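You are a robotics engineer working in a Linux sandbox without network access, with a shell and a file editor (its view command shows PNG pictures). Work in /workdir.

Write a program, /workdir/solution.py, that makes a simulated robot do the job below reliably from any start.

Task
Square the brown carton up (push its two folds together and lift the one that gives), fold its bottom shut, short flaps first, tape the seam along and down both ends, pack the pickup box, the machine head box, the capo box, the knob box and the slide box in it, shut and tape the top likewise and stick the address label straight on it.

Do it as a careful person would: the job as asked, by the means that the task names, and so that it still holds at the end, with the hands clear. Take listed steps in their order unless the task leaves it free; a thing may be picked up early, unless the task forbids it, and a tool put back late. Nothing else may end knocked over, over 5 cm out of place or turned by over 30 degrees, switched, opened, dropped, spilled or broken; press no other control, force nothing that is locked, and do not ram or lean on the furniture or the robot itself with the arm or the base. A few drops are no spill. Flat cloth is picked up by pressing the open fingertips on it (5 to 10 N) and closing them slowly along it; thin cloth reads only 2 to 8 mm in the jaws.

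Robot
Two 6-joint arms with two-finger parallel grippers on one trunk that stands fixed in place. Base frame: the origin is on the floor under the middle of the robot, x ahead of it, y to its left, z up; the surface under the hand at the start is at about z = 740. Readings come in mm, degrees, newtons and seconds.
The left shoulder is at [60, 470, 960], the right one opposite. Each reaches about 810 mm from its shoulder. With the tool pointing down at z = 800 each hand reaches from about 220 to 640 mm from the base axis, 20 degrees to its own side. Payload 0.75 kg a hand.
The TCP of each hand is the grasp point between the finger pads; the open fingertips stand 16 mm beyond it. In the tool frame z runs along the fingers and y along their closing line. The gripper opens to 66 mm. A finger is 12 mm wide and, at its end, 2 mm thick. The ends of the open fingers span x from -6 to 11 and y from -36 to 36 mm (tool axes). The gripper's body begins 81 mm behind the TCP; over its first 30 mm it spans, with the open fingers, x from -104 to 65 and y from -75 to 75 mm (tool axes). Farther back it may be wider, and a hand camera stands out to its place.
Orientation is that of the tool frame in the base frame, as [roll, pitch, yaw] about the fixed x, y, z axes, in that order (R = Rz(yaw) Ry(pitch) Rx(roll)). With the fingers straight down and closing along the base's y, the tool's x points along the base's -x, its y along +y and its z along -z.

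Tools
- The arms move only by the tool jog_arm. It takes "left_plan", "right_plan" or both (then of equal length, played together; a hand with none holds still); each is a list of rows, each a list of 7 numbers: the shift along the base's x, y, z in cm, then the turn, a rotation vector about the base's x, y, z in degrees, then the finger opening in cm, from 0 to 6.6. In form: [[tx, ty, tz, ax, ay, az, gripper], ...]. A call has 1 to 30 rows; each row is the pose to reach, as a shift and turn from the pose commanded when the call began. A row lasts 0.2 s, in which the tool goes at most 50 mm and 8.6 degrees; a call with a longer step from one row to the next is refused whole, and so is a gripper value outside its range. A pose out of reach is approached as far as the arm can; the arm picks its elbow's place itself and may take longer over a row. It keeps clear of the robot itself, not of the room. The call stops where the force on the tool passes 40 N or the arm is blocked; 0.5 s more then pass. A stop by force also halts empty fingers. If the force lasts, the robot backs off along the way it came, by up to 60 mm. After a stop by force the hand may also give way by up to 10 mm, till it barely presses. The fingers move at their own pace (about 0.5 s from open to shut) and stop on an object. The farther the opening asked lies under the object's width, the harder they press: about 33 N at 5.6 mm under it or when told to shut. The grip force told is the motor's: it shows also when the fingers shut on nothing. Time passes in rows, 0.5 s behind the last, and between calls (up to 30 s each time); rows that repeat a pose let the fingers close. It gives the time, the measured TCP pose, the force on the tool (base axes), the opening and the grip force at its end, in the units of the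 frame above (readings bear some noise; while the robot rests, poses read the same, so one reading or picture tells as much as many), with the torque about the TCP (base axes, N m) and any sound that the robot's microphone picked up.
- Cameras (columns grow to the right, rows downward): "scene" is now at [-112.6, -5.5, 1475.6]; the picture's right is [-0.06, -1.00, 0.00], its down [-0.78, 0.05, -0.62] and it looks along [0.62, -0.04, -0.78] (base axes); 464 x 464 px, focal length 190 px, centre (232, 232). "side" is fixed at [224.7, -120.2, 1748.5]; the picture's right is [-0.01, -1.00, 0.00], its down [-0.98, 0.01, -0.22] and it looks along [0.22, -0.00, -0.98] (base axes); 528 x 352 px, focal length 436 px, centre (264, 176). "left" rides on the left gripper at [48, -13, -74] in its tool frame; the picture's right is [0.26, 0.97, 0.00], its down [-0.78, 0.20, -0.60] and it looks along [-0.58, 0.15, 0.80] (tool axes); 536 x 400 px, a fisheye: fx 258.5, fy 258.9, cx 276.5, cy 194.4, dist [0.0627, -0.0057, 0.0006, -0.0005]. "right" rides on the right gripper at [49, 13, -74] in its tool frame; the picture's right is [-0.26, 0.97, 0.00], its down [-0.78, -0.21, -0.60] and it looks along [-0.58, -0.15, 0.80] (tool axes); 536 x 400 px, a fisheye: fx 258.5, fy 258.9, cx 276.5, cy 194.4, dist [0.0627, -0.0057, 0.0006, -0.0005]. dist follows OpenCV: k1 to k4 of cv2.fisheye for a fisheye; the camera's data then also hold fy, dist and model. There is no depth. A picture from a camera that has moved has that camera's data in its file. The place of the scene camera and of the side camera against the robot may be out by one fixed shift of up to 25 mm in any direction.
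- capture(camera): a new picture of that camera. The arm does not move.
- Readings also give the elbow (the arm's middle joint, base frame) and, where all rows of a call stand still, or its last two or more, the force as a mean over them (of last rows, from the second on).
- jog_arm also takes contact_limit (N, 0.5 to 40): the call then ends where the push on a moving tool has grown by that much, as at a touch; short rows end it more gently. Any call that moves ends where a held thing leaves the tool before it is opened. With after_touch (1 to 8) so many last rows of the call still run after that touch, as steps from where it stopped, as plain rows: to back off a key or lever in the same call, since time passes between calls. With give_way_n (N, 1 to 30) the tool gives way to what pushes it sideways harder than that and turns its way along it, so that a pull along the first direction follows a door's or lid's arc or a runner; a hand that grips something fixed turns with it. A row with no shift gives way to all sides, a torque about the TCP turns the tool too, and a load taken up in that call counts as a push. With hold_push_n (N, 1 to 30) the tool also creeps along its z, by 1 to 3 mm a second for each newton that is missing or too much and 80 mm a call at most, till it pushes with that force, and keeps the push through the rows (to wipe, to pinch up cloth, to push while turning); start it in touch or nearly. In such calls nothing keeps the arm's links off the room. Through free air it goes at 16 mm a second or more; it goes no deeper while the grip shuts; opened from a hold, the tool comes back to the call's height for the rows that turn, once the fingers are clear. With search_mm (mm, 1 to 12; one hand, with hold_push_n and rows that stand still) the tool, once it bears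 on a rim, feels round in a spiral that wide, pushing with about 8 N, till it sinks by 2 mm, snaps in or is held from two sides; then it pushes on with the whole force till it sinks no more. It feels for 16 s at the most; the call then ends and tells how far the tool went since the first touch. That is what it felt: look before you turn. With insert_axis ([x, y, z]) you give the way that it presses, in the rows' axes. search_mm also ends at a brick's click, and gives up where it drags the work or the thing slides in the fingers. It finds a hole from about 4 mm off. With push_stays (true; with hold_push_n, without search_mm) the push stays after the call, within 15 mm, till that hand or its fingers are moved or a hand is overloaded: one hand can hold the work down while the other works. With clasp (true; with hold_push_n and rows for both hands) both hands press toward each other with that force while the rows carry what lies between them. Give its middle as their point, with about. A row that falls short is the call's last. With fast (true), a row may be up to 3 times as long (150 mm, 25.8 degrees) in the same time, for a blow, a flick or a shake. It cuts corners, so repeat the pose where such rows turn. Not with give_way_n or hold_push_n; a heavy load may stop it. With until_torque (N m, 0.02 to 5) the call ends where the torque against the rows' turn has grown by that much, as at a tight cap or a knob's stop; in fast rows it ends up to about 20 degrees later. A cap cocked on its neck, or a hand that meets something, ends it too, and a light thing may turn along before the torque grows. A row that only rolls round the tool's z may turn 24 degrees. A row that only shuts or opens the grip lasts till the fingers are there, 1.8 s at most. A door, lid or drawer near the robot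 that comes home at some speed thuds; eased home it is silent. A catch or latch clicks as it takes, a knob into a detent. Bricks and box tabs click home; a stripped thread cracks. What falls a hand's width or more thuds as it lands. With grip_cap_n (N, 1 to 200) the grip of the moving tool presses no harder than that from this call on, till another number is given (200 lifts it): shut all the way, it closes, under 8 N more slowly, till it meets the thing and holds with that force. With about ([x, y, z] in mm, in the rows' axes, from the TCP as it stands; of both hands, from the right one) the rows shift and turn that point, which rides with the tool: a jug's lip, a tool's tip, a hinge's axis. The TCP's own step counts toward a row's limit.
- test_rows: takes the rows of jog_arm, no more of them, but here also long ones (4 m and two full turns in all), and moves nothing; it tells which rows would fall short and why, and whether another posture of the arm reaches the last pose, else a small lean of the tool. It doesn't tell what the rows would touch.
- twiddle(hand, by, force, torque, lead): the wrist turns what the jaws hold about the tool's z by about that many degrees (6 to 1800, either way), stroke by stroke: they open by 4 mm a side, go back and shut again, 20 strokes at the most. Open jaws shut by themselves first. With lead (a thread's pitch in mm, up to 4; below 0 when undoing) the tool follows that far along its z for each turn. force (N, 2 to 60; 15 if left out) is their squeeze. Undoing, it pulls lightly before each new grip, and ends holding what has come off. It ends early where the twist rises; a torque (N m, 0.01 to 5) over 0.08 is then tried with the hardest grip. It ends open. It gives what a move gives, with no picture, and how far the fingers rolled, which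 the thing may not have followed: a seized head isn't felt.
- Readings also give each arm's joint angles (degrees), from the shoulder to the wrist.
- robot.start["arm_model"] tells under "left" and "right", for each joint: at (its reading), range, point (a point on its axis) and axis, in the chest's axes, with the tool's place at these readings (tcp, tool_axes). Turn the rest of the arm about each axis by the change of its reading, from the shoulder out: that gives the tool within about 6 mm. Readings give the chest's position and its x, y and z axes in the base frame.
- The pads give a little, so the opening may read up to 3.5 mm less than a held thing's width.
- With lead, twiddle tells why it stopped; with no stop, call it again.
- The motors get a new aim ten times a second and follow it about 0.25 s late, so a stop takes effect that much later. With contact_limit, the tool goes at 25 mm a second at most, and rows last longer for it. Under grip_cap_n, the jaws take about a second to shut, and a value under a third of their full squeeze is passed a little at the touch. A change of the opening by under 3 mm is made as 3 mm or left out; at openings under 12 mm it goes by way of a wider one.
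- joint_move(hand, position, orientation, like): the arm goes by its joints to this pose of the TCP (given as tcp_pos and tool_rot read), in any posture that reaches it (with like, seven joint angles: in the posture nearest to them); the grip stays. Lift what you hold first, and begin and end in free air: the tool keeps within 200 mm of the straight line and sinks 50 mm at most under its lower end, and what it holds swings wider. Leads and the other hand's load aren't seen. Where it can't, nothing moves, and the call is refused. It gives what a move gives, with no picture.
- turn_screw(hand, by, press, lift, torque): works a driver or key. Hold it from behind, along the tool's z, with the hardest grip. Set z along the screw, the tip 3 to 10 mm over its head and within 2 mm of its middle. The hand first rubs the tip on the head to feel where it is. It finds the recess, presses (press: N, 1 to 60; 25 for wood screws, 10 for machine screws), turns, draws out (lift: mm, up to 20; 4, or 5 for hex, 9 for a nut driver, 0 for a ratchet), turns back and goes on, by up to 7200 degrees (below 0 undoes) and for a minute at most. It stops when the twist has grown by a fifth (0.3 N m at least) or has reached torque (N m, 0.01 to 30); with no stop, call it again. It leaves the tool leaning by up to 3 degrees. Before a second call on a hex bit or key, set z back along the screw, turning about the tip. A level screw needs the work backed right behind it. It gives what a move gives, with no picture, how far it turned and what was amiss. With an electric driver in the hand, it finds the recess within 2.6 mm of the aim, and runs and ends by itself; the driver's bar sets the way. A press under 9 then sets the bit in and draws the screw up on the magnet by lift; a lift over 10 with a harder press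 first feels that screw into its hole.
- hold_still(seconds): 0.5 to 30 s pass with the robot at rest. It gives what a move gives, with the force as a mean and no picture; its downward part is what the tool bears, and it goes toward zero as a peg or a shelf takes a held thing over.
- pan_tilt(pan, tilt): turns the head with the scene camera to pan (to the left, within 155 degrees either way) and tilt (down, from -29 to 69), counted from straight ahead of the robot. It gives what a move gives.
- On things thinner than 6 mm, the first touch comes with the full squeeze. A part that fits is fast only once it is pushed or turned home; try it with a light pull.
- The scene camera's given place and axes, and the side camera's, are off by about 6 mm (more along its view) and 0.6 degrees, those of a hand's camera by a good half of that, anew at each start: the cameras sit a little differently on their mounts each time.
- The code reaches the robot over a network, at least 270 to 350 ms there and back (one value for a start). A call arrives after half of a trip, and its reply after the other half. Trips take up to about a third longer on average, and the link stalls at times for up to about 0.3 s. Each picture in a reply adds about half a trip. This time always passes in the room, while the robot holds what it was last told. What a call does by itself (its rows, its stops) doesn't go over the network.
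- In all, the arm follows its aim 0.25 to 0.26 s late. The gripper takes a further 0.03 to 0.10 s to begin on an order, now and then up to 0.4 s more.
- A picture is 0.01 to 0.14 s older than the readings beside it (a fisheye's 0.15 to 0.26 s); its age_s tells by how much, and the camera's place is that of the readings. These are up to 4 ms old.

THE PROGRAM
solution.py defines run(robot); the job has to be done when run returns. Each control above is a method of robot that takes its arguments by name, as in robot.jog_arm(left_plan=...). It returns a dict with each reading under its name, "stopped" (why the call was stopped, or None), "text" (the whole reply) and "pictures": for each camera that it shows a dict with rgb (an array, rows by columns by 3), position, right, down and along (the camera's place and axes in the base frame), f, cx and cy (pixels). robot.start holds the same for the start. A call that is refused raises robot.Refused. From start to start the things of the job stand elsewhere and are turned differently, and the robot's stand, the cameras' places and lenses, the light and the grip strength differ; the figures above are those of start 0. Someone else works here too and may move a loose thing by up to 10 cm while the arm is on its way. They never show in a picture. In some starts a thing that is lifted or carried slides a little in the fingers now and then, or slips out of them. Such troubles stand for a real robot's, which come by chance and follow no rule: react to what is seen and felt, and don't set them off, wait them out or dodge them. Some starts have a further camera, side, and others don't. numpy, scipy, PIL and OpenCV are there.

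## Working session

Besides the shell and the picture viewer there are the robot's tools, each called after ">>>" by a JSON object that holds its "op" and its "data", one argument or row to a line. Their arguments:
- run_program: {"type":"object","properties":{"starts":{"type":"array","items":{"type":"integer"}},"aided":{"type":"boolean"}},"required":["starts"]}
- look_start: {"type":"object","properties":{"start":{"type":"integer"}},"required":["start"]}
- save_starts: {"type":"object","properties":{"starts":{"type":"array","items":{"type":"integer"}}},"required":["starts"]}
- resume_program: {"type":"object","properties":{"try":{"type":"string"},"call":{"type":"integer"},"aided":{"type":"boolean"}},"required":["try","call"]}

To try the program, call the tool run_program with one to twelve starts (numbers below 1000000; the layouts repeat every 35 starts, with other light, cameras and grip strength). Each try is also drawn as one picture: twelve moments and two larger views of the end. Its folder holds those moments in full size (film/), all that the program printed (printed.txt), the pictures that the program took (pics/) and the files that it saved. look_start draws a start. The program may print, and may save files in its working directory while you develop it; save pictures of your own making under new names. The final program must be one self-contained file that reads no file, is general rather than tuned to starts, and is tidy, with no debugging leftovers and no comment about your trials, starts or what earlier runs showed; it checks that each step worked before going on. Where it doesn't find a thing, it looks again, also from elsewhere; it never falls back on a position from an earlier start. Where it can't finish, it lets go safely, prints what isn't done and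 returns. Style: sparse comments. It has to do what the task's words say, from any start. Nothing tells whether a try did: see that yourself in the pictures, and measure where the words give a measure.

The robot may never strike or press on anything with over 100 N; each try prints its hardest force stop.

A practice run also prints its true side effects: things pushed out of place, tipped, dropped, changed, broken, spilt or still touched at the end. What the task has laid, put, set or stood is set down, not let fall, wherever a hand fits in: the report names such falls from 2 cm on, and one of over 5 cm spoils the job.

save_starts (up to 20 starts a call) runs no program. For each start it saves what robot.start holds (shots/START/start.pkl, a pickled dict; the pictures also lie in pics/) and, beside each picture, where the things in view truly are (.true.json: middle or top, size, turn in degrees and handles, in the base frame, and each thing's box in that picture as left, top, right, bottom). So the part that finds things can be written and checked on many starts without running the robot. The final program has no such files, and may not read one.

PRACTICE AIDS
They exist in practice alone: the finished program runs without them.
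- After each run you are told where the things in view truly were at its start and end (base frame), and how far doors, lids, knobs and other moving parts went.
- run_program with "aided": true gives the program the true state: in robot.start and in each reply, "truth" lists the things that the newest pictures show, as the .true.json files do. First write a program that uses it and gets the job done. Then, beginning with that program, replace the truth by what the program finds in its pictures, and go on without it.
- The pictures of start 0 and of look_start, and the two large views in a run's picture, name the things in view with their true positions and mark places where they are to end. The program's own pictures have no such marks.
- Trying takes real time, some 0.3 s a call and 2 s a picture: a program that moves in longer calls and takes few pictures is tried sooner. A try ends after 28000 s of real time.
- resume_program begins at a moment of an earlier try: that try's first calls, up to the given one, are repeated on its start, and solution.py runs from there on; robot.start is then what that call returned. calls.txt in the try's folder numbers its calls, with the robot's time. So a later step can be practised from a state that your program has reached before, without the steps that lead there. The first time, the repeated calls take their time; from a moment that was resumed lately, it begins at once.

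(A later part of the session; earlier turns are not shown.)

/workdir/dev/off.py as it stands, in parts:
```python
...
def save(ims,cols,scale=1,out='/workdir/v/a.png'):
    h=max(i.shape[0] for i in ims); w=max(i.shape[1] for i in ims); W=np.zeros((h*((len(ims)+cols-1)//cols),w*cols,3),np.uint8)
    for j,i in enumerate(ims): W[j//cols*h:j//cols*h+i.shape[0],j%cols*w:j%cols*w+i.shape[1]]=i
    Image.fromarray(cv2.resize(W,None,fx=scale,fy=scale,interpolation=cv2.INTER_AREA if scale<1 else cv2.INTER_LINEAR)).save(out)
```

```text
truly, at the start (base frame, mm): brown carton middle [324.0, -131.0, 742.0], turned -1.0 degrees; pickup box middle [342.0, 125.0, 759.0], turned -4.0 degrees; brown carton inside top [323.0, -175.0, 823.0], turned -1.0 degrees; machine head box middle [321.0, 325.0, 756.0], turned 15.0 degrees; capo box middle [459.0, 111.0, 753.0], turned 52.0 degrees; knob box middle [298.0, 219.0, 754.0], turned 63.0 degrees; slide box middle [550.0, 118.0, 756.0], turned 58.0 degrees; address label middle [506.0, 249.0, 815.0], turned -96.0 degrees; brown carton back wall middle [483.0, -132.0, 751.0], turned to 178.0 degrees (shut 90.0, open 0.0); brown carton back bottom flap middle [482.0, -224.0, 751.0], turned to 0.0 degrees (shut 90.0, open 0.0); brown carton left wall middle [283.0, -130.0, 748.0], turned to 2.0 degrees (shut 90.0, open 0.0); brown carton front bottom flap middle [323.0, -222.0, 742.0], turned to 0.0 degrees (shut 90.0, open 0.0); brown carton back top flap middle [484.0, -41.0, 751.0], turned to 0.0 degrees (shut 90.0, open 0.0); brown carton left bottom flap middle [283.0, -218.0, 748.0], turned to 0.0 degrees (shut 90.0, open 0.0); brown carton front top flap middle [324.0, -40.0, 742.0], turned to 0.0 degrees (shut 90.0, open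 0.0); brown carton left top flap middle [284.0, -43.0, 748.0], turned to 0.0 degrees (shut 90.0, open 0.0)
truly, at the end (base frame, mm): brown carton middle [445.0, -129.0, 792.0], turned -52.0 degrees; address label middle [353.0, -206.0, 845.0], turned -141.0 degrees; red tape gun middle [437.0, -497.0, 769.0], turned 35.0 degrees; label feeder middle [532.0, 246.0, 777.0], turned -96.0 degrees; brown carton right top flap middle [431.0, -247.0, 839.0], turned to 89.9 degrees (shut 90.0, open 0.0); brown carton left top flap middle [333.0, -117.0, 839.0], turned to 89.9 degrees (shut 90.0, open 0.0); brown carton left wall middle [307.0, -86.0, 792.0], turned to 87.6 degrees (shut 90.0, open 0.0); brown carton back top flap middle [352.0, -210.0, 843.0], turned to 90.2 degrees (shut 90.0, open 0.0); brown carton right wall middle [457.0, -278.0, 792.0], turned to 87.6 degrees (shut 90.0, open 0.0); brown carton front top flap middle [413.0, -154.0, 843.0], turned to 90.1 degrees (shut 90.0, open 0.0); brown carton back wall middle [320.0, -235.0, 792.0], turned to 92.4 degrees (shut 90.0, open 0.0)
truly, parts that move: brown carton back wall turns from 90 (shut) to 0 (open) degrees: 178 at the start, 88.7 to 178 on the way, 92.4 at the end; brown carton back bottom flap turns from 90 (shut) to 0 (open) degrees: 0 at the start, -5.9 to 90.3 on the way, 90 at the end; brown carton left wall turns from 90 (shut) to 0 (open) degrees: 2 at the start, 2 to 91.3 on the way, 87.6 at the end; brown carton front bottom flap turns from 90 (shut) to 0 (open) degrees: 0 at the start, -3.5 to 90.3 on the way, 90 at the end; brown carton back top flap turns from 90 (shut) to 0 (open) degrees: 0 at the start, -32.7 to 90.3 on the way, 90.2 at the end; brown carton left bottom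 flap turns from 90 (shut) to 0 (open) degrees: 0 at the start, 0 to 94.8 on the way, 89.7 at the end; brown carton front top flap turns from 90 (shut) to 0 (open) degrees: 0 at the start, -42.3 to 90.3 on the way, 90.1 at the end; brown carton left top flap turns from 90 (shut) to 0 (open) degrees: 0 at the start, 0 to 90 on the way, 89.9 at the end

start 130: the program ran to its end; ended at 2311 s after 1222 calls; force stops 0; side effects: none; picture: runs/115_start130/film.png
truly, at the start (base frame, mm): brown carton middle [411.0, -191.0, 742.0], turned -69.0 degrees; pickup box middle [313.0, 223.0, 759.0], turned -87.0 degrees; brown carton inside top [369.0, -208.0, 823.0], turned -69.0 degrees; machine head box middle [409.0, 158.0, 756.0], turned -169.0 degrees; capo box middle [295.0, 84.0, 753.0], turned 176.0 degrees; knob box middle [411.0, 8.0, 754.0], turned 37.0 degrees; slide box middle [550.0, -8.0, 756.0], turned -155.0 degrees; address label middle [533.0, 125.0, 815.0], turned -107.0 degrees; label feeder middle [558.0, 118.0, 777.0], turned -107.0 degrees; brown carton back bottom flap middle [384.0, -373.0, 751.0], turned to 0.0 degrees (shut 90.0, open 0.0); brown carton back wall middle [469.0, -340.0, 751.0], turned to 178.0 degrees (shut 90.0, open 0.0); brown carton front bottom flap middle [326.0, -225.0, 742.0], turned to 0.0 degrees (shut 90.0, open 0.0); brown carton left bottom flap middle [315.0, -186.0, 748.0], turned to 0.0 degrees (shut 90.0, open 0.0); brown carton left wall middle [396.0, -154.0, 748.0], turned to 2.0 degrees (shut 90.0, open 0.0); brown carton back top flap middle [554.0, -307.0, 751.0], turned to 0.0 degrees (shut 90.0, open 0.0); brown carton front top flap middle [496.0, -158.0, 742.0], turned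 to 0.0 degrees (shut 90.0, open 0.0)
truly, at the end (base frame, mm): brown carton middle [449.0, -114.0, 792.0], turned -52.0 degrees; address label middle [355.0, -191.0, 845.0], turned -142.0 degrees; brown carton left top flap middle [337.0, -102.0, 839.0], turned to 89.9 degrees (shut 90.0, open 0.0); label feeder middle [558.0, 118.0, 777.0], turned -107.0 degrees; brown carton right top flap middle [435.0, -232.0, 839.0], turned to 89.9 degrees (shut 90.0, open 0.0); brown carton left wall middle [311.0, -71.0, 792.0], turned to 87.6 degrees (shut 90.0, open 0.0); red tape gun middle [451.0, -619.0, 769.0], turned 7.0 degrees; brown carton front top flap middle [417.0, -139.0, 843.0], turned to 90.1 degrees (shut 90.0, open 0.0); brown carton back top flap middle [356.0, -195.0, 843.0], turned to 90.2 degrees (shut 90.0, open 0.0); brown carton right wall middle [461.0, -263.0, 792.0], turned to 87.6 degrees (shut 90.0, open 0.0); brown carton back wall middle [324.0, -220.0, 792.0], turned to 92.4 degrees (shut 90.0, open 0.0)
truly, parts that move: brown carton back bottom flap turns from 90 (shut) to 0 (open) degrees: 0 at the start, -2.1 to 90.3 on the way, 90 at the end; brown carton back wall turns from 90 (shut) to 0 (open) degrees: 178 at the start, 89.1 to 178 on the way, 92.4 at the end; brown carton front bottom flap turns from 90 (shut) to 0 (open) degrees: 0 at the start, -4.8 to 90.4 on the way, 90 at the end; brown carton left bottom flap turns from 90 (shut) to 0 (open) degrees: 0 at the start, 0 to 95.4 on the way, 89.7 at the end; brown carton left wall turns from 90 (shut) to 0 (open) degrees: 2 at the start, 2 to 90.9 on the way, 87.6 at the end; brown carton back top flap turns from 90 (shut) to 0 (open) degrees: 0 at the start, -47 to 90.6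 on the way, 90.2 at the end; brown carton front top flap turns from 90 (shut) to 0 (open) degrees: 0 at the start, -38 to 90.3 on the way, 90.1 at the end; brown carton left top flap turns from 90 (shut) to 0 (open) degrees: 0 at the start, 0 to 93.1 on the way, 89.9 at the end
trying again: the left arm can't work at [465.  66. 829.]
trying again: the right arm can't work at [ 583. -323.  939.]

start 131: the program ran to its end; ended at 1938 s after 1044 calls; force stops 0; side effects: none; picture: runs/115_start131/film.png
truly, at the start (base frame, mm): brown carton middle [410.0, -330.0, 742.0], turned -90.0 degrees; pickup box middle [303.0, 52.0, 759.0], turned -8.0 degrees; brown carton inside top [365.0, -330.0, 823.0], turned -90.0 degrees; machine head box middle [420.0, -19.0, 756.0], turned -99.0 degrees; capo box middle [320.0, -138.0, 753.0], turned -2.0 degrees; knob box middle [470.0, -165.0, 754.0], turned -99.0 degrees; slide box middle [635.0, -149.0, 756.0], turned 179.0 degrees; address label middle [520.0, -30.0, 815.0], turned -90.0 degrees; brown carton left bottom flap middle [323.0, -290.0, 748.0], turned to 0.0 degrees (shut 90.0, open 0.0); brown carton front bottom flap middle [319.0, -330.0, 742.0], turned to 0.0 degrees (shut 90.0, open 0.0); brown carton left wall middle [410.0, -290.0, 748.0], turned to 2.0 degrees (shut 90.0, open 0.0); brown carton back bottom flap middle [319.0, -490.0, 751.0], turned to 0.0 degrees (shut 90.0, open 0.0); brown carton left top flap middle [497.0, -290.0, 748.0], turned to 0.0 degrees (shut 90.0, open 0.0); label feeder middle [546.0, -30.0, 777.0], turned -90.0 degrees; brown carton back wall middle [410.0, -490.0, 751.0], turned to 178.0 degrees (shut 90.0, open 0.0); brown carton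 front top flap middle [501.0, -330.0, 742.0], turned to 0.0 degrees (shut 90.0, open 0.0)
truly, at the end (base frame, mm): brown carton middle [447.0, -132.0, 792.0], turned -55.0 degrees; address label middle [349.0, -206.0, 845.0], turned -146.0 degrees; brown carton right top flap middle [427.0, -249.0, 839.0], turned to 90.0 degrees (shut 90.0, open 0.0); brown carton left top flap middle [337.0, -114.0, 839.0], turned to 90.0 degrees (shut 90.0, open 0.0); brown carton back top flap middle [350.0, -207.0, 843.0], turned to 90.3 degrees (shut 90.0, open 0.0); brown carton left wall middle [312.0, -81.0, 792.0], turned to 87.6 degrees (shut 90.0, open 0.0); brown carton right wall middle [452.0, -281.0, 792.0], turned to 87.6 degrees (shut 90.0, open 0.0); brown carton front top flap middle [414.0, -155.0, 843.0], turned to 90.1 degrees (shut 90.0, open 0.0); brown carton back wall middle [317.0, -231.0, 792.0], turned to 92.4 degrees (shut 90.0, open 0.0); label feeder middle [546.0, -30.0, 777.0], turned -90.0 degrees; red tape gun middle [446.0, -758.0, 769.0], turned 11.0 degrees
truly, parts that move: brown carton left bottom flap turns from 90 (shut) to 0 (open) degrees: 0 at the start, 0 to 90.9 on the way, 89.7 at the end; brown carton front bottom flap turns from 90 (shut) to 0 (open) degrees: 0 at the start, -3.4 to 90.3 on the way, 90 at the end; brown carton left wall turns from 90 (shut) to 0 (open) degrees: 2 at the start, 2 to 91.5 on the way, 87.6 at the end; brown carton back bottom flap turns from 90 (shut) to 0 (open) degrees: 0 at the start, -1.6 to 90.3 on the way, 90 at the end; brown carton left top flap turns from 90 (shut) to 0 (open) degrees: 0 at the start, 0 to 91 on the way, 90 at the end; brown carton back wall turns from 90 (shut) to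 0 (open) degrees: 178 at the start, 88.5 to 178 on the way, 92.4 at the end; brown carton front top flap turns from 90 (shut) to 0 (open) degrees: 0 at the start, -39.8 to 90.3 on the way, 90.1 at the end; brown carton back top flap turns from 90 (shut) to 0 (open) degrees: 0 at the start, -37.6 to 90.4 on the way, 90.3 at the end
```

```bash
cd /workdir; for d in runs/115_*; do echo $d $(grep -h "^TAPE" $d/log.txt | cut -c1-60 | tr '\n' ' '); grep -h "label" $d/log.txt | tail -1 | cut -c1-170; done; ls runs/115_start125 runs/115_start125/film
```

```text
runs/115_start120 TAPE [0.9, 0.83, 0.79, 0.72, 0.62, 0.44, 0.96] [90. 82.6 86 TAPE [0.89, 0.92, 0.85, 0.75, 0.68, 0.56, 0.96] [90. 83.7 8
  see label #1060 53/1 [ 355.1 -196.4  844.3] -53 err[-4.9  2.6 -0.7] 0.1 [-1.8 16.1  0. ] 1.2
runs/115_start121 TAPE [0.79, 0.8, 0.72, 0.59, 0.58, 0.3, 0.92] [90.1 86.7 85. TAPE [0.83, 0.83, 0.78, 0.7, 0.66, 0.4, 0.86] [85.2 90.1 86.
  see label #1061 54/0 [ 353.2 -194.8  844.3] -52 err[-1.8 -5.8 -0.7] -0.3 [-4.  14.9  0. ] 0.5
runs/115_start122 TAPE [0.79, 0.79, 0.78, 0.68, 0.52, 0.51, 0.95] [88.8 86.8 8 TAPE [0.85, 0.86, 0.8, 0.71, 0.66, 0.47, 0.94] [87. 85.7 86
  see label #1145 58/0 [ 342.6 -203.5  844.3] -56 err[ 1.6  1.5 -0.7] -0.0 [-0.6  1.3  0. ] 0.5
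runs/115_start123 TAPE [0.78, 0.8, 0.73, 0.6, 0.58, 0.49, 0.99] [90. 90. 87. TAPE [0.86, 0.85, 0.8, 0.69, 0.66, 0.47, 0.87] [89.8 89.7 83
  see label #1176 55/0 [ 342.8 -211.5  844.3] -53 err[-5.2  3.5 -0.7] 0.6 [1.7 2.1 0. ] 0.6
runs/115_start124 TAPE [0.85, 0.87, 0.83, 0.8, 0.8, 0.51, 0.9] [89.2 84.9 87.6 TAPE [0.87, 0.86, 0.81, 0.8, 0.8, 0.44, 0.92] [86.5 85.2 86.
  see label #978 50/7 [ 352.7 -199.5  844.3] -52 err[ 6.7  0.5 -0.7] 0.1 [-1.  11.7  0. ] 1.9
runs/115_start125 TAPE [0.8, 0.8, 0.77, 0.74, 0.76, 0.4, 0.95] [90. 86.5 86.6 TAPE [0.85, 0.83, 0.85, 0.74, 0.76, 0.45, 1.02] [90. 88.8 8
  see label #1221 55/0 [ 347.4 -202.1  844.3] -55 err[-2.6 -1.1 -0.7] -0.1 [2.8 4.3 0. ] 1.1
runs/115_start126 TAPE [0.85, 0.84, 0.74, 0.6, 0.6, 0.32, 0.9] [90. 81.3 84.1 TAPE [0.9, 0.88, 0.78, 0.75, 0.7, 0.38, 0.87] [90. 89.2 82.
  see label #1074 53/0 [ 360.8 -186.4  844.3] -54 err[ 6.8  3.6 -0.7] 0.8 [-4.2 22.   0. ] 0.9
runs/115_start127 TAPE [0.79, 0.81, 0.76, 0.6, 0.55, 0.45, 0.94] [90. 85.5 86 TAPE [0.84, 0.83, 0.79, 0.72, 0.7, 0.41, 0.85] [90. 85.7 84
  see label #1148 57/0 [ 354.3 -197.3  844.3] -52 err[-3.7  0.7 -0.7] 0.1 [-2.2 18.7  0. ] 1.2
runs/115_start128 TAPE [0.76, 0.81, 0.72, 0.61, 0.6, 0.38, 0.95] [90. 83.6 86 TAPE [0.84, 0.81, 0.76, 0.68, 0.64, 0.41, 0.92] [90. 90.3 8
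  see label #1024 57/0 [ 356.9 -199.5  844.3] -53 err[-4.1  0.5 -0.7] 0.2 [-1.9 13.3  0. ] 0.9
runs/115_start129 TAPE [0.7, 0.72, 0.63, 0.55, 0.61, 0.41, 0.92] [86.5 86.5 87 TAPE [0.79, 0.77, 0.75, 0.67, 0.64, 0.41, 0.82] [85.8 86.4 8
  see label #1096 61/0 [ 347.8 -204.   844.3] -52 err[-5.2  2.  -0.7] -0.8 [0.6 9.3 0. ] 0.8
runs/115_start130 TAPE [0.8, 0.82, 0.83, 0.67, 0.55, 0.44, 0.96] [90. 78.7 81 TAPE [0.87, 0.84, 0.8, 0.71, 0.66, 0.44, 0.9] [90. 84.2 85.
  see label #1222 63/0 [ 345.8 -193.5  844.3] -52 err[-9.2 -2.5 -0.7] 0.5 [-0.3 12.5  0. ] 1.6
runs/115_start131 TAPE [0.71, 0.75, 0.7, 0.6, 0.55, 0.35, 0.93] [90. 86.3 81. TAPE [0.79, 0.79, 0.78, 0.72, 0.62, 0.49, 0.85] [90. 85.6 8
  see label #1044 58/0 [ 343.  -208.   844.3] -56 err[-6.  -2.  -0.7] 0.4 [1.8 4.5 0. ] -0.0
runs/115_start125:
calls.txt
ck_1.pkl
ck_10.pkl
ck_11.pkl
ck_12.pkl
ck_13.pkl
ck_2.pkl
ck_3.pkl
ck_4.pkl
ck_5.pkl
ck_6.pkl
ck_7.pkl
ck_8.pkl
ck_9.pkl
film
film.png
log.txt
looks.pkl
pics
printed.txt
solution.py

runs/115_start125/film:
00_0s.png
01_905s.png
02_1301s.png
03_1546s.png
04_1624s.png
05_1730s.png
06_1806s.png
07_1902s.png
08_1951s.png
09_2100s.png
10_2134s.png
11_2218s.png
```

View /workdir/runs/115_start125/film.png

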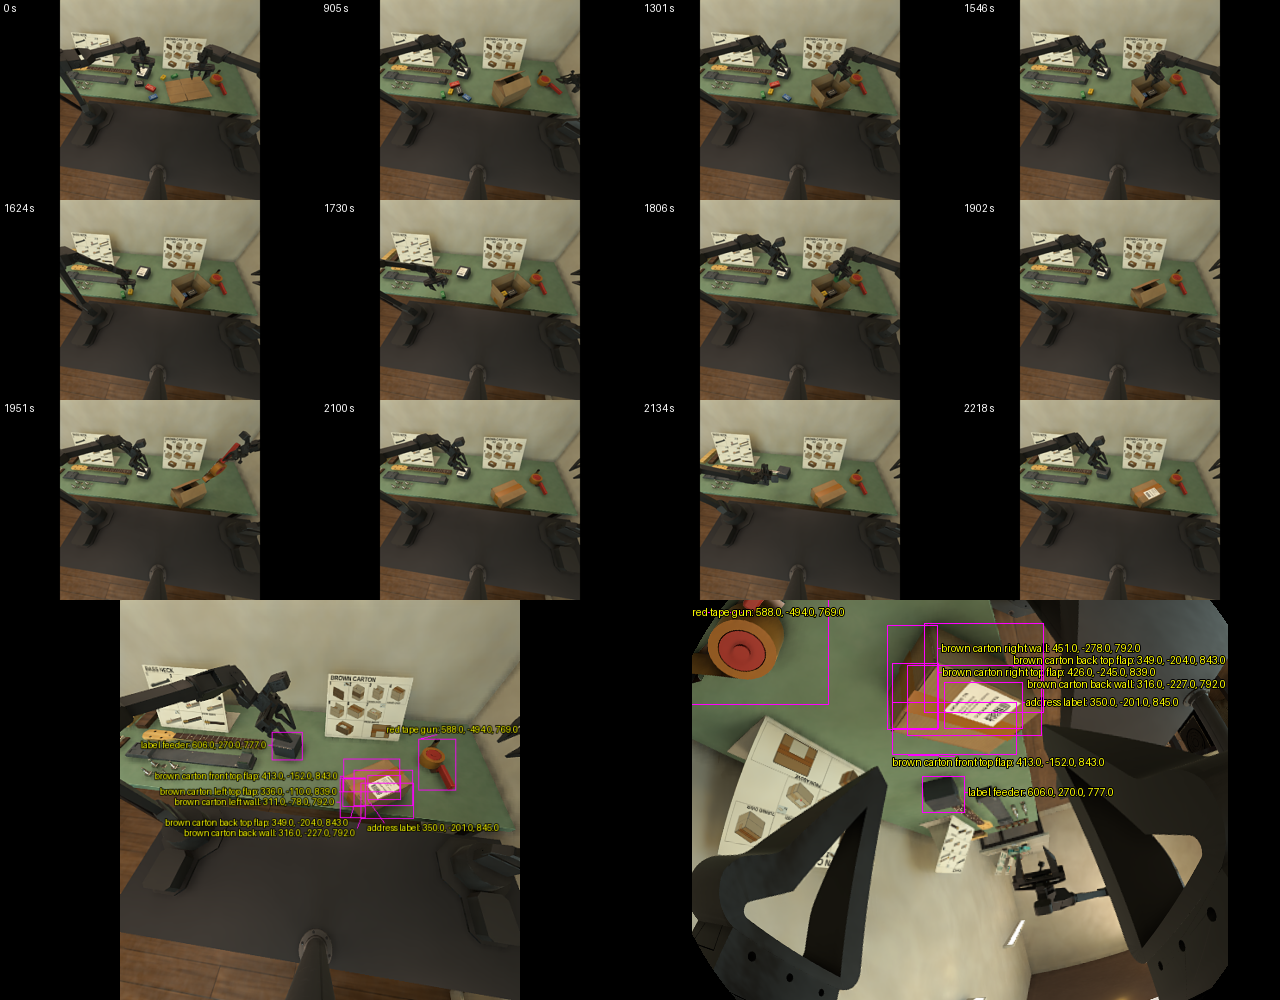

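```bash
cd /workdir; python3 - <<'E'
import glob
from PIL import Image
ims=[]
for s in (121,126,129,131):
    P=sorted(glob.glob(f'runs/115_start{s}/pics/*.png'),key=lambda p:int(p.split('/')[-1].split('_')[0]))
    L=[p for p in P if p.endswith('left.png')][-1]; R=[p for p in P if p.endswith('right.png')][-1]
    ims+= [Image.open(L).convert('RGB'),Image.open(R).convert('RGB')]
W=Image.new('RGB',(4*400,2*400))
for k,im in enumerate(ims): W.paste(im.crop((130,0,430,300)).resize((400,400),Image.LANCZOS),((k//2)*400,(k%2)*400))
W.save('v/a.png')
E
sed -n '/^def label_spot/,/^def /p' dev/plans.py
```

```text
def label_spot(rim, arm):
    """The label's place on the near long flap, turned as a hand brings it."""
    return rim @ place(0, -WIDE / 2, CARD / 2, 90 - 90 * arm.side)


def peel_plan(label, hold):
```

View /workdir/v/a.png

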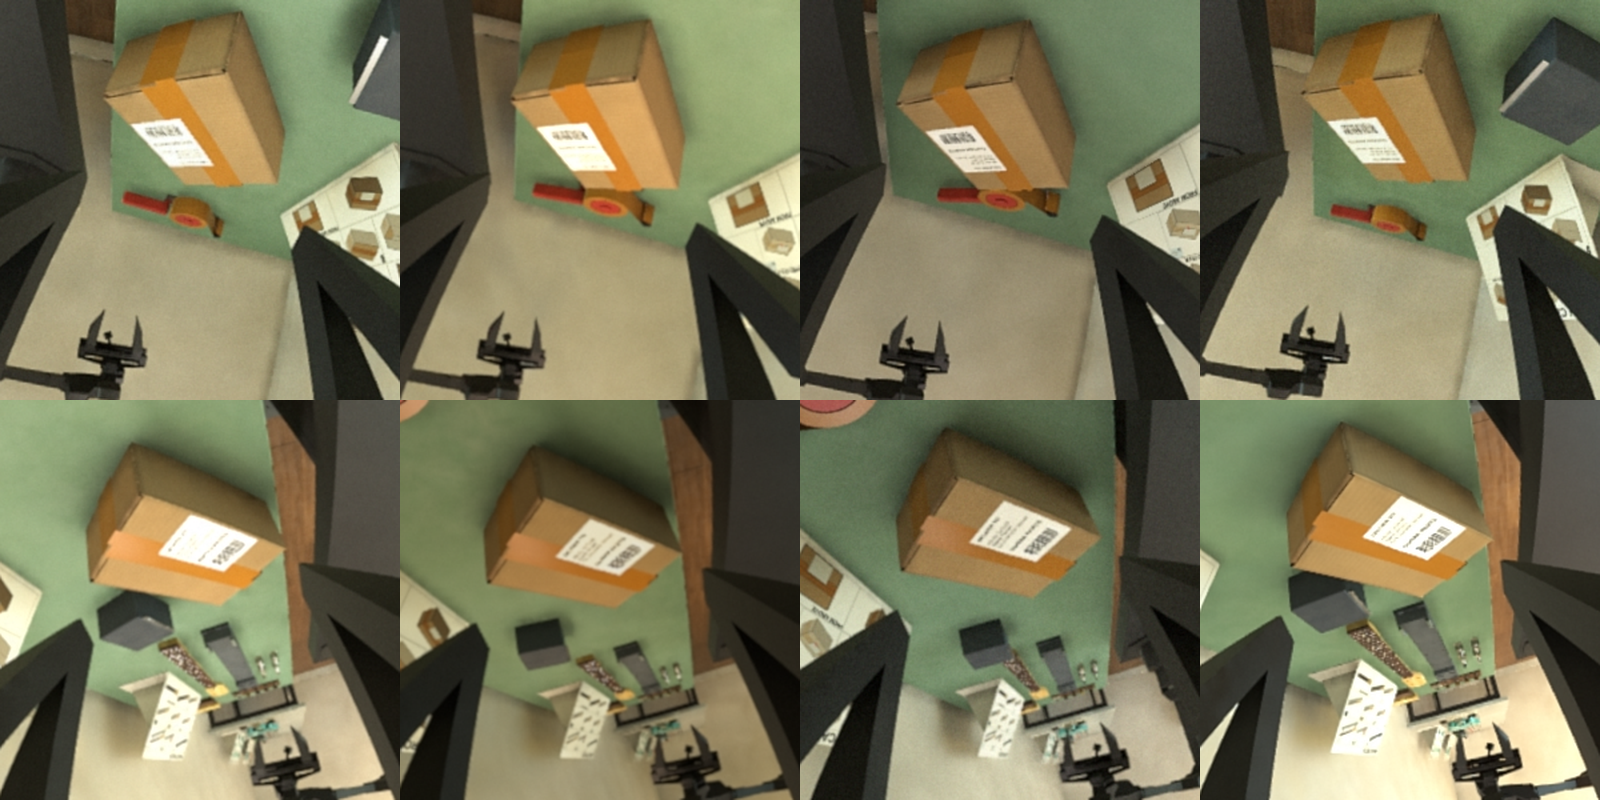

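```bash
cd /workdir; for s in 120 126 123; do tail -22 runs/115_start$s/log.txt | /tmp/f 210 | tail -14; echo; done; sed -n '/^def dab_plans/,/^def /p;/^def lay_plan/,/^def /p;/^def label_holds/,/^def /p;/^def peel_plan/,/^def /p' dev/plans.py
```

```text
 see carton #1004 204/15 [ 377.2 -187.7 842.6] -54 S skew 92(87.6) flaps [90. 81. 84. 88.]([90.0, 90.0, 90.1, 90.3])
 see label #1008 50/4 [564.7 122.1 815. ] 0 err[-5.3 2.1 0. ] 0.1 
begin peel left 1.9 [0] 1 [ 60.1 30.8 107.8 -92.3 48.8 46.4]
 see label #1017 52/3 [565.2 121.9 815. ] 0 err[-4.8 1.9 0. ] 0.2 
begin peel left 0.0 [0] 1 [ 60.1 30.9 107.5 -92.2 48.8 46.3]
 see label #1027 11/36 [588.2 110. 815. ] -0 err[ 144.2 -9. -105. ] -0.5 0
begin lay left 6.7 [0] 1 [ 72.6 44.6 60.9 -53.5 18.9 -25.4]
 see carton #1032 130/21 [ 377.2 -187.2 842.6] -54 S skew 92(87.6) flaps [90. 82. 86. 85.]([90.0, 90.0, 90.1, 90.3])
laid #1037 l e[ 1.3 -0.5 3.2] F[2.8 0.1 2.5] w0 | C[446, -139, 792] yaw-54 tilt90 btf=90.1 ftf=90.2 lw=87.6 rtf=89.9 
begin lay right 0.7 [0] 27 [ 16.3 6.7 113.5 31.3 58.6 -96.5]
 see carton #1050 118/18 [ 376.3 -183.2 842.6] -54 S skew 92(87.6) flaps [90. 85. 86. 87.]([90.0, 90.0, 90.3, 90.2])
begin smooth right 0.1 [0] 27 [ 25.5 4.1 117. 32.1 53. -88.9]
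 see label #1060 53/1 [ 355.1 -196.4 844.3] -53 err[-4.9 2.6 -0.7] 0.1 [-1.8 16.1 0. ] 1.2
CHECKPOINT 13 1060

 see carton #1020 214/9 [ 379.2 -180.9 842.6] -55 S skew 93(87.6) flaps [90. 89. 83. 87.]([89.9, 89.9, 90.0, 90.2])
 see label #1024 33/3 [582. 181.8 815. ] -15 err[6. 3.8 0. ] 0.6 
begin peel left 1.7 [0] 1 [ 41.1 19.4 130.3 -135.6 38.2 68.9]
 see label #1031 49/2 [581.1 181.2 815. ] -16 err[5.1 3.2 0. ] 0.5 
begin peel left 0.0 [0] 1 [ 41.2 19.4 130.4 -135.8 38.2 69. ]
 see label #1041 14/35 [601.2 173.3 815. ] -14 err[ 147.2 -35.7 -103. ] 1.7 0
begin lay left 7.9 [0] 1 [ 70.8 41.9 65.4 -51.7 19. -27.9]
 see carton #1046 126/20 [ 379.7 -181.5 842.6] -55 S skew 93(87.6) flaps [90. 89. 80. 84.]([89.9, 89.9, 90.0, 90.2])
laid #1048 l e[0.2 1. 4. ] F[-2.6 1.7 4.8] w0 | C[438, -135, 792] yaw-55 tilt90 btf=90 ftf=90.2 ltf=89.9 lw=87.6 rtf=89.9 
begin lay right 0.7 [0] 27 [ 16. 6.2 113.8 34.3 61.5 -100. ]
 see carton #1064 122/13 [ 378.8 -179. 842.6] -55 S skew 92(87.6) flaps [90. 89. 48. 75.]([89.9, 89.9, 90.2, 90.1])
begin smooth right 0.2 [0] 27 [ 24.9 4.1 116.6 34.9 56.6 -93.1]
 see label #1074 53/0 [ 360.8 -186.4 844.3] -54 err[ 6.8 3.6 -0.7] 0.8 [-4.2 22. 0. ] 0.9
CHECKPOINT 13 1074

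 see carton #1119 231/9 [ 374.2 -190.5 842.6] -54 S skew 92(87.6) flaps [90. 90. 83. 87.]([89.9, 89.9, 90.1, 90.2])
 see label #1123 50/3 [515. 96.5 815. ] 2 err[-8. 3.5 0. ] -0.1 
begin peel left 2.0 [0] 1 [ 69. 31.9 105. -83.9 54.3 38.1]
 see label #1132 50/3 [514.4 96.6 815. ] 2 err[-8.6 3.6 0. ] 0.3 
begin peel left 0.0 [0] 1 [ 69.1 32.1 104.6 -83.5 54.6 37.9]
 see label #1142 2/51 [507.7 107.3 815. ] -1 err[ 112.7 19.3 -105. ] -3.3 0
begin lay left 6.5 [0] 1 [ 73.6 45. 59.6 -53.4 18.4 -32.2]
 see carton #1147 150/20 [ 374.4 -190.5 842.6] -53 S skew 92(87.6) flaps [90. 90. 85. 84.]([89.9, 89.9, 90.1, 90.2])
laid #1152 l e[1.9 0. 4.2] F[ 2.8 -0.1 2.7] w0 | C[444, -143, 792] yaw-54 tilt90 btf=90.1 ftf=90.2 ltf=89.9 lw=87.6 rtf=89.9 
begin lay right 0.7 [0] 27 [ 16.1 6.8 113.4 31.1 60.5 -102.1]
 see carton #1166 139/17 [ 373.3 -187.2 842.6] -54 S skew 93(87.6) flaps [90. 89. 83. 87.]([90.0, 90.0, 90.3, 90.1])
begin smooth right 0.1 [0] 27 [ 25.3 4.1 117. 32. 55. -94.7]
 see label #1176 55/0 [ 342.8 -211.5 844.3] -53 err[-5.2 3.5 -0.7] 0.6 [1.7 2.1 0. ] 0.6
CHECKPOINT 13 1176

def label_holds():
    return [tip(V(17 - LABEL[0] / 2, 0, 0), pointing(0, 63, roll) @ Ry(skew))
            for skew in (0, 15, -15, 30, -30) for roll in (90, -90)]


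def label_spot(rim, arm):
def peel_plan(label, hold):
    at = lambda back, z: label @ (hold + V(-back, 0, z))
    return [[at(70, 50), at(40, 3)], [at(0, 3)], [at(10, 6), at(60, 20), at(105, 40), at(115, 130)]]


def lay_plan(spot, hold):
def lay_plan(spot, hold):
    """The drooping label meets the carton with its free end first."""
    at = lambda ahead, z: spot @ (hold + V(ahead, 0, z))
    return [[at(27, 110), at(27, 80)], [at(27, 64), at(18, 50), at(8, 32), at(2, 16), at(0, 6)], [at(-18, 11), at(-50, 16), at(-90, 70)]]


def dab_plans(spot, xs):
def dab_plans(spot, xs):
    """Shut fingertips press the label down, a strip at a time; a wipe would drag the carton along."""
    def plan(head, lean, roll):
        at = lambda x, z: tip(V(x, 0, z), pointing(head, lean, roll))
        return [[at(xs[0] + 25, 70), at(xs[0], 25)], [at(x, z) for x in xs for z in (12, -8, 12)][:-1], [at(xs[-1], 70)]]
    return inside(spot, [plan(head, lean, roll) for head in (150, 180, 120) for lean in (30, 20, 40) for roll in (0, 90, -90)])
```

```bash
cd /workdir; grep -n -B9 -A7 "MISHAP" runs/115_start130/log.txt | /tmp/f 200 | head -70
```

```text
185-begin approach left 67.6 [25] 30 [40. 35.6 95.1 56.1 22.8 12.9]
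186- see carton #354 191/10 [459.8 -92.9] -95 L skew 81(81.0) flaps [48. 0. -3. 0.]([32.8, None, -3.1, 1.0])
187-begin approach left inf None 30 None
188-WHY feeder-14 feeder-23 feeder-28 feeder-31 feeder-32 feeder-33 feeder-36 feeder-38 feeder-43 feeder-44 feeder-45 follow11/12 feeder-58 feeder-62 feeder-63
189:MISHAP the left arm can't work at [465. 66. 829.]
191- see carton #360 226/7 [459.6 -92.1] -95 L skew 81(81.0) flaps [49. 0. -3. -1.]([32.8, -0.0, None, 1.0])
--
213-begin approach left 3.5 [14] 30 [ 62.4 43.7 79.1 -44.9 26. -25.4]
216- see carton #381 163/23 [ 487.3 -168.5] -58 L skew 78(78.6) flaps [ 33. 3. -1. -11.]([32.6, None, -4.7, -0.8])
217-begin approach left 2.2 [14] 30 [ 62.5 43.8 78.9 -44.8 26.1 -25.4]
218-felt #385 l e[2.1 2. 4.5] F[-10.9 -0.8 9.7] w0 | C[496, -166, 744] yaw-58 tilt2.8 fbf=-4.7 ftf=1.7 lbf=32.6 lw=78.6 
219-stop #387 l e[2. 1.6 3.7] F[-6.6 0.3 5.7] w0 | C[499, -171, 744] yaw-58 tilt2.8 fbf=-4.8 ftf=1.7 lbf=32.5 lw=78.5 
220-begin approach right inf None 6 None
221-WHY clutter-18 clutter-33 far
222:MISHAP the right arm can't work at [ 583. -323. 939.]
226- see carton #393 224/37 [ 492.3 -173.9] -58 L skew 78(78.5) flaps [32. 2. 0. -7.]([32.5, -0.0, None, -0.8])
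```

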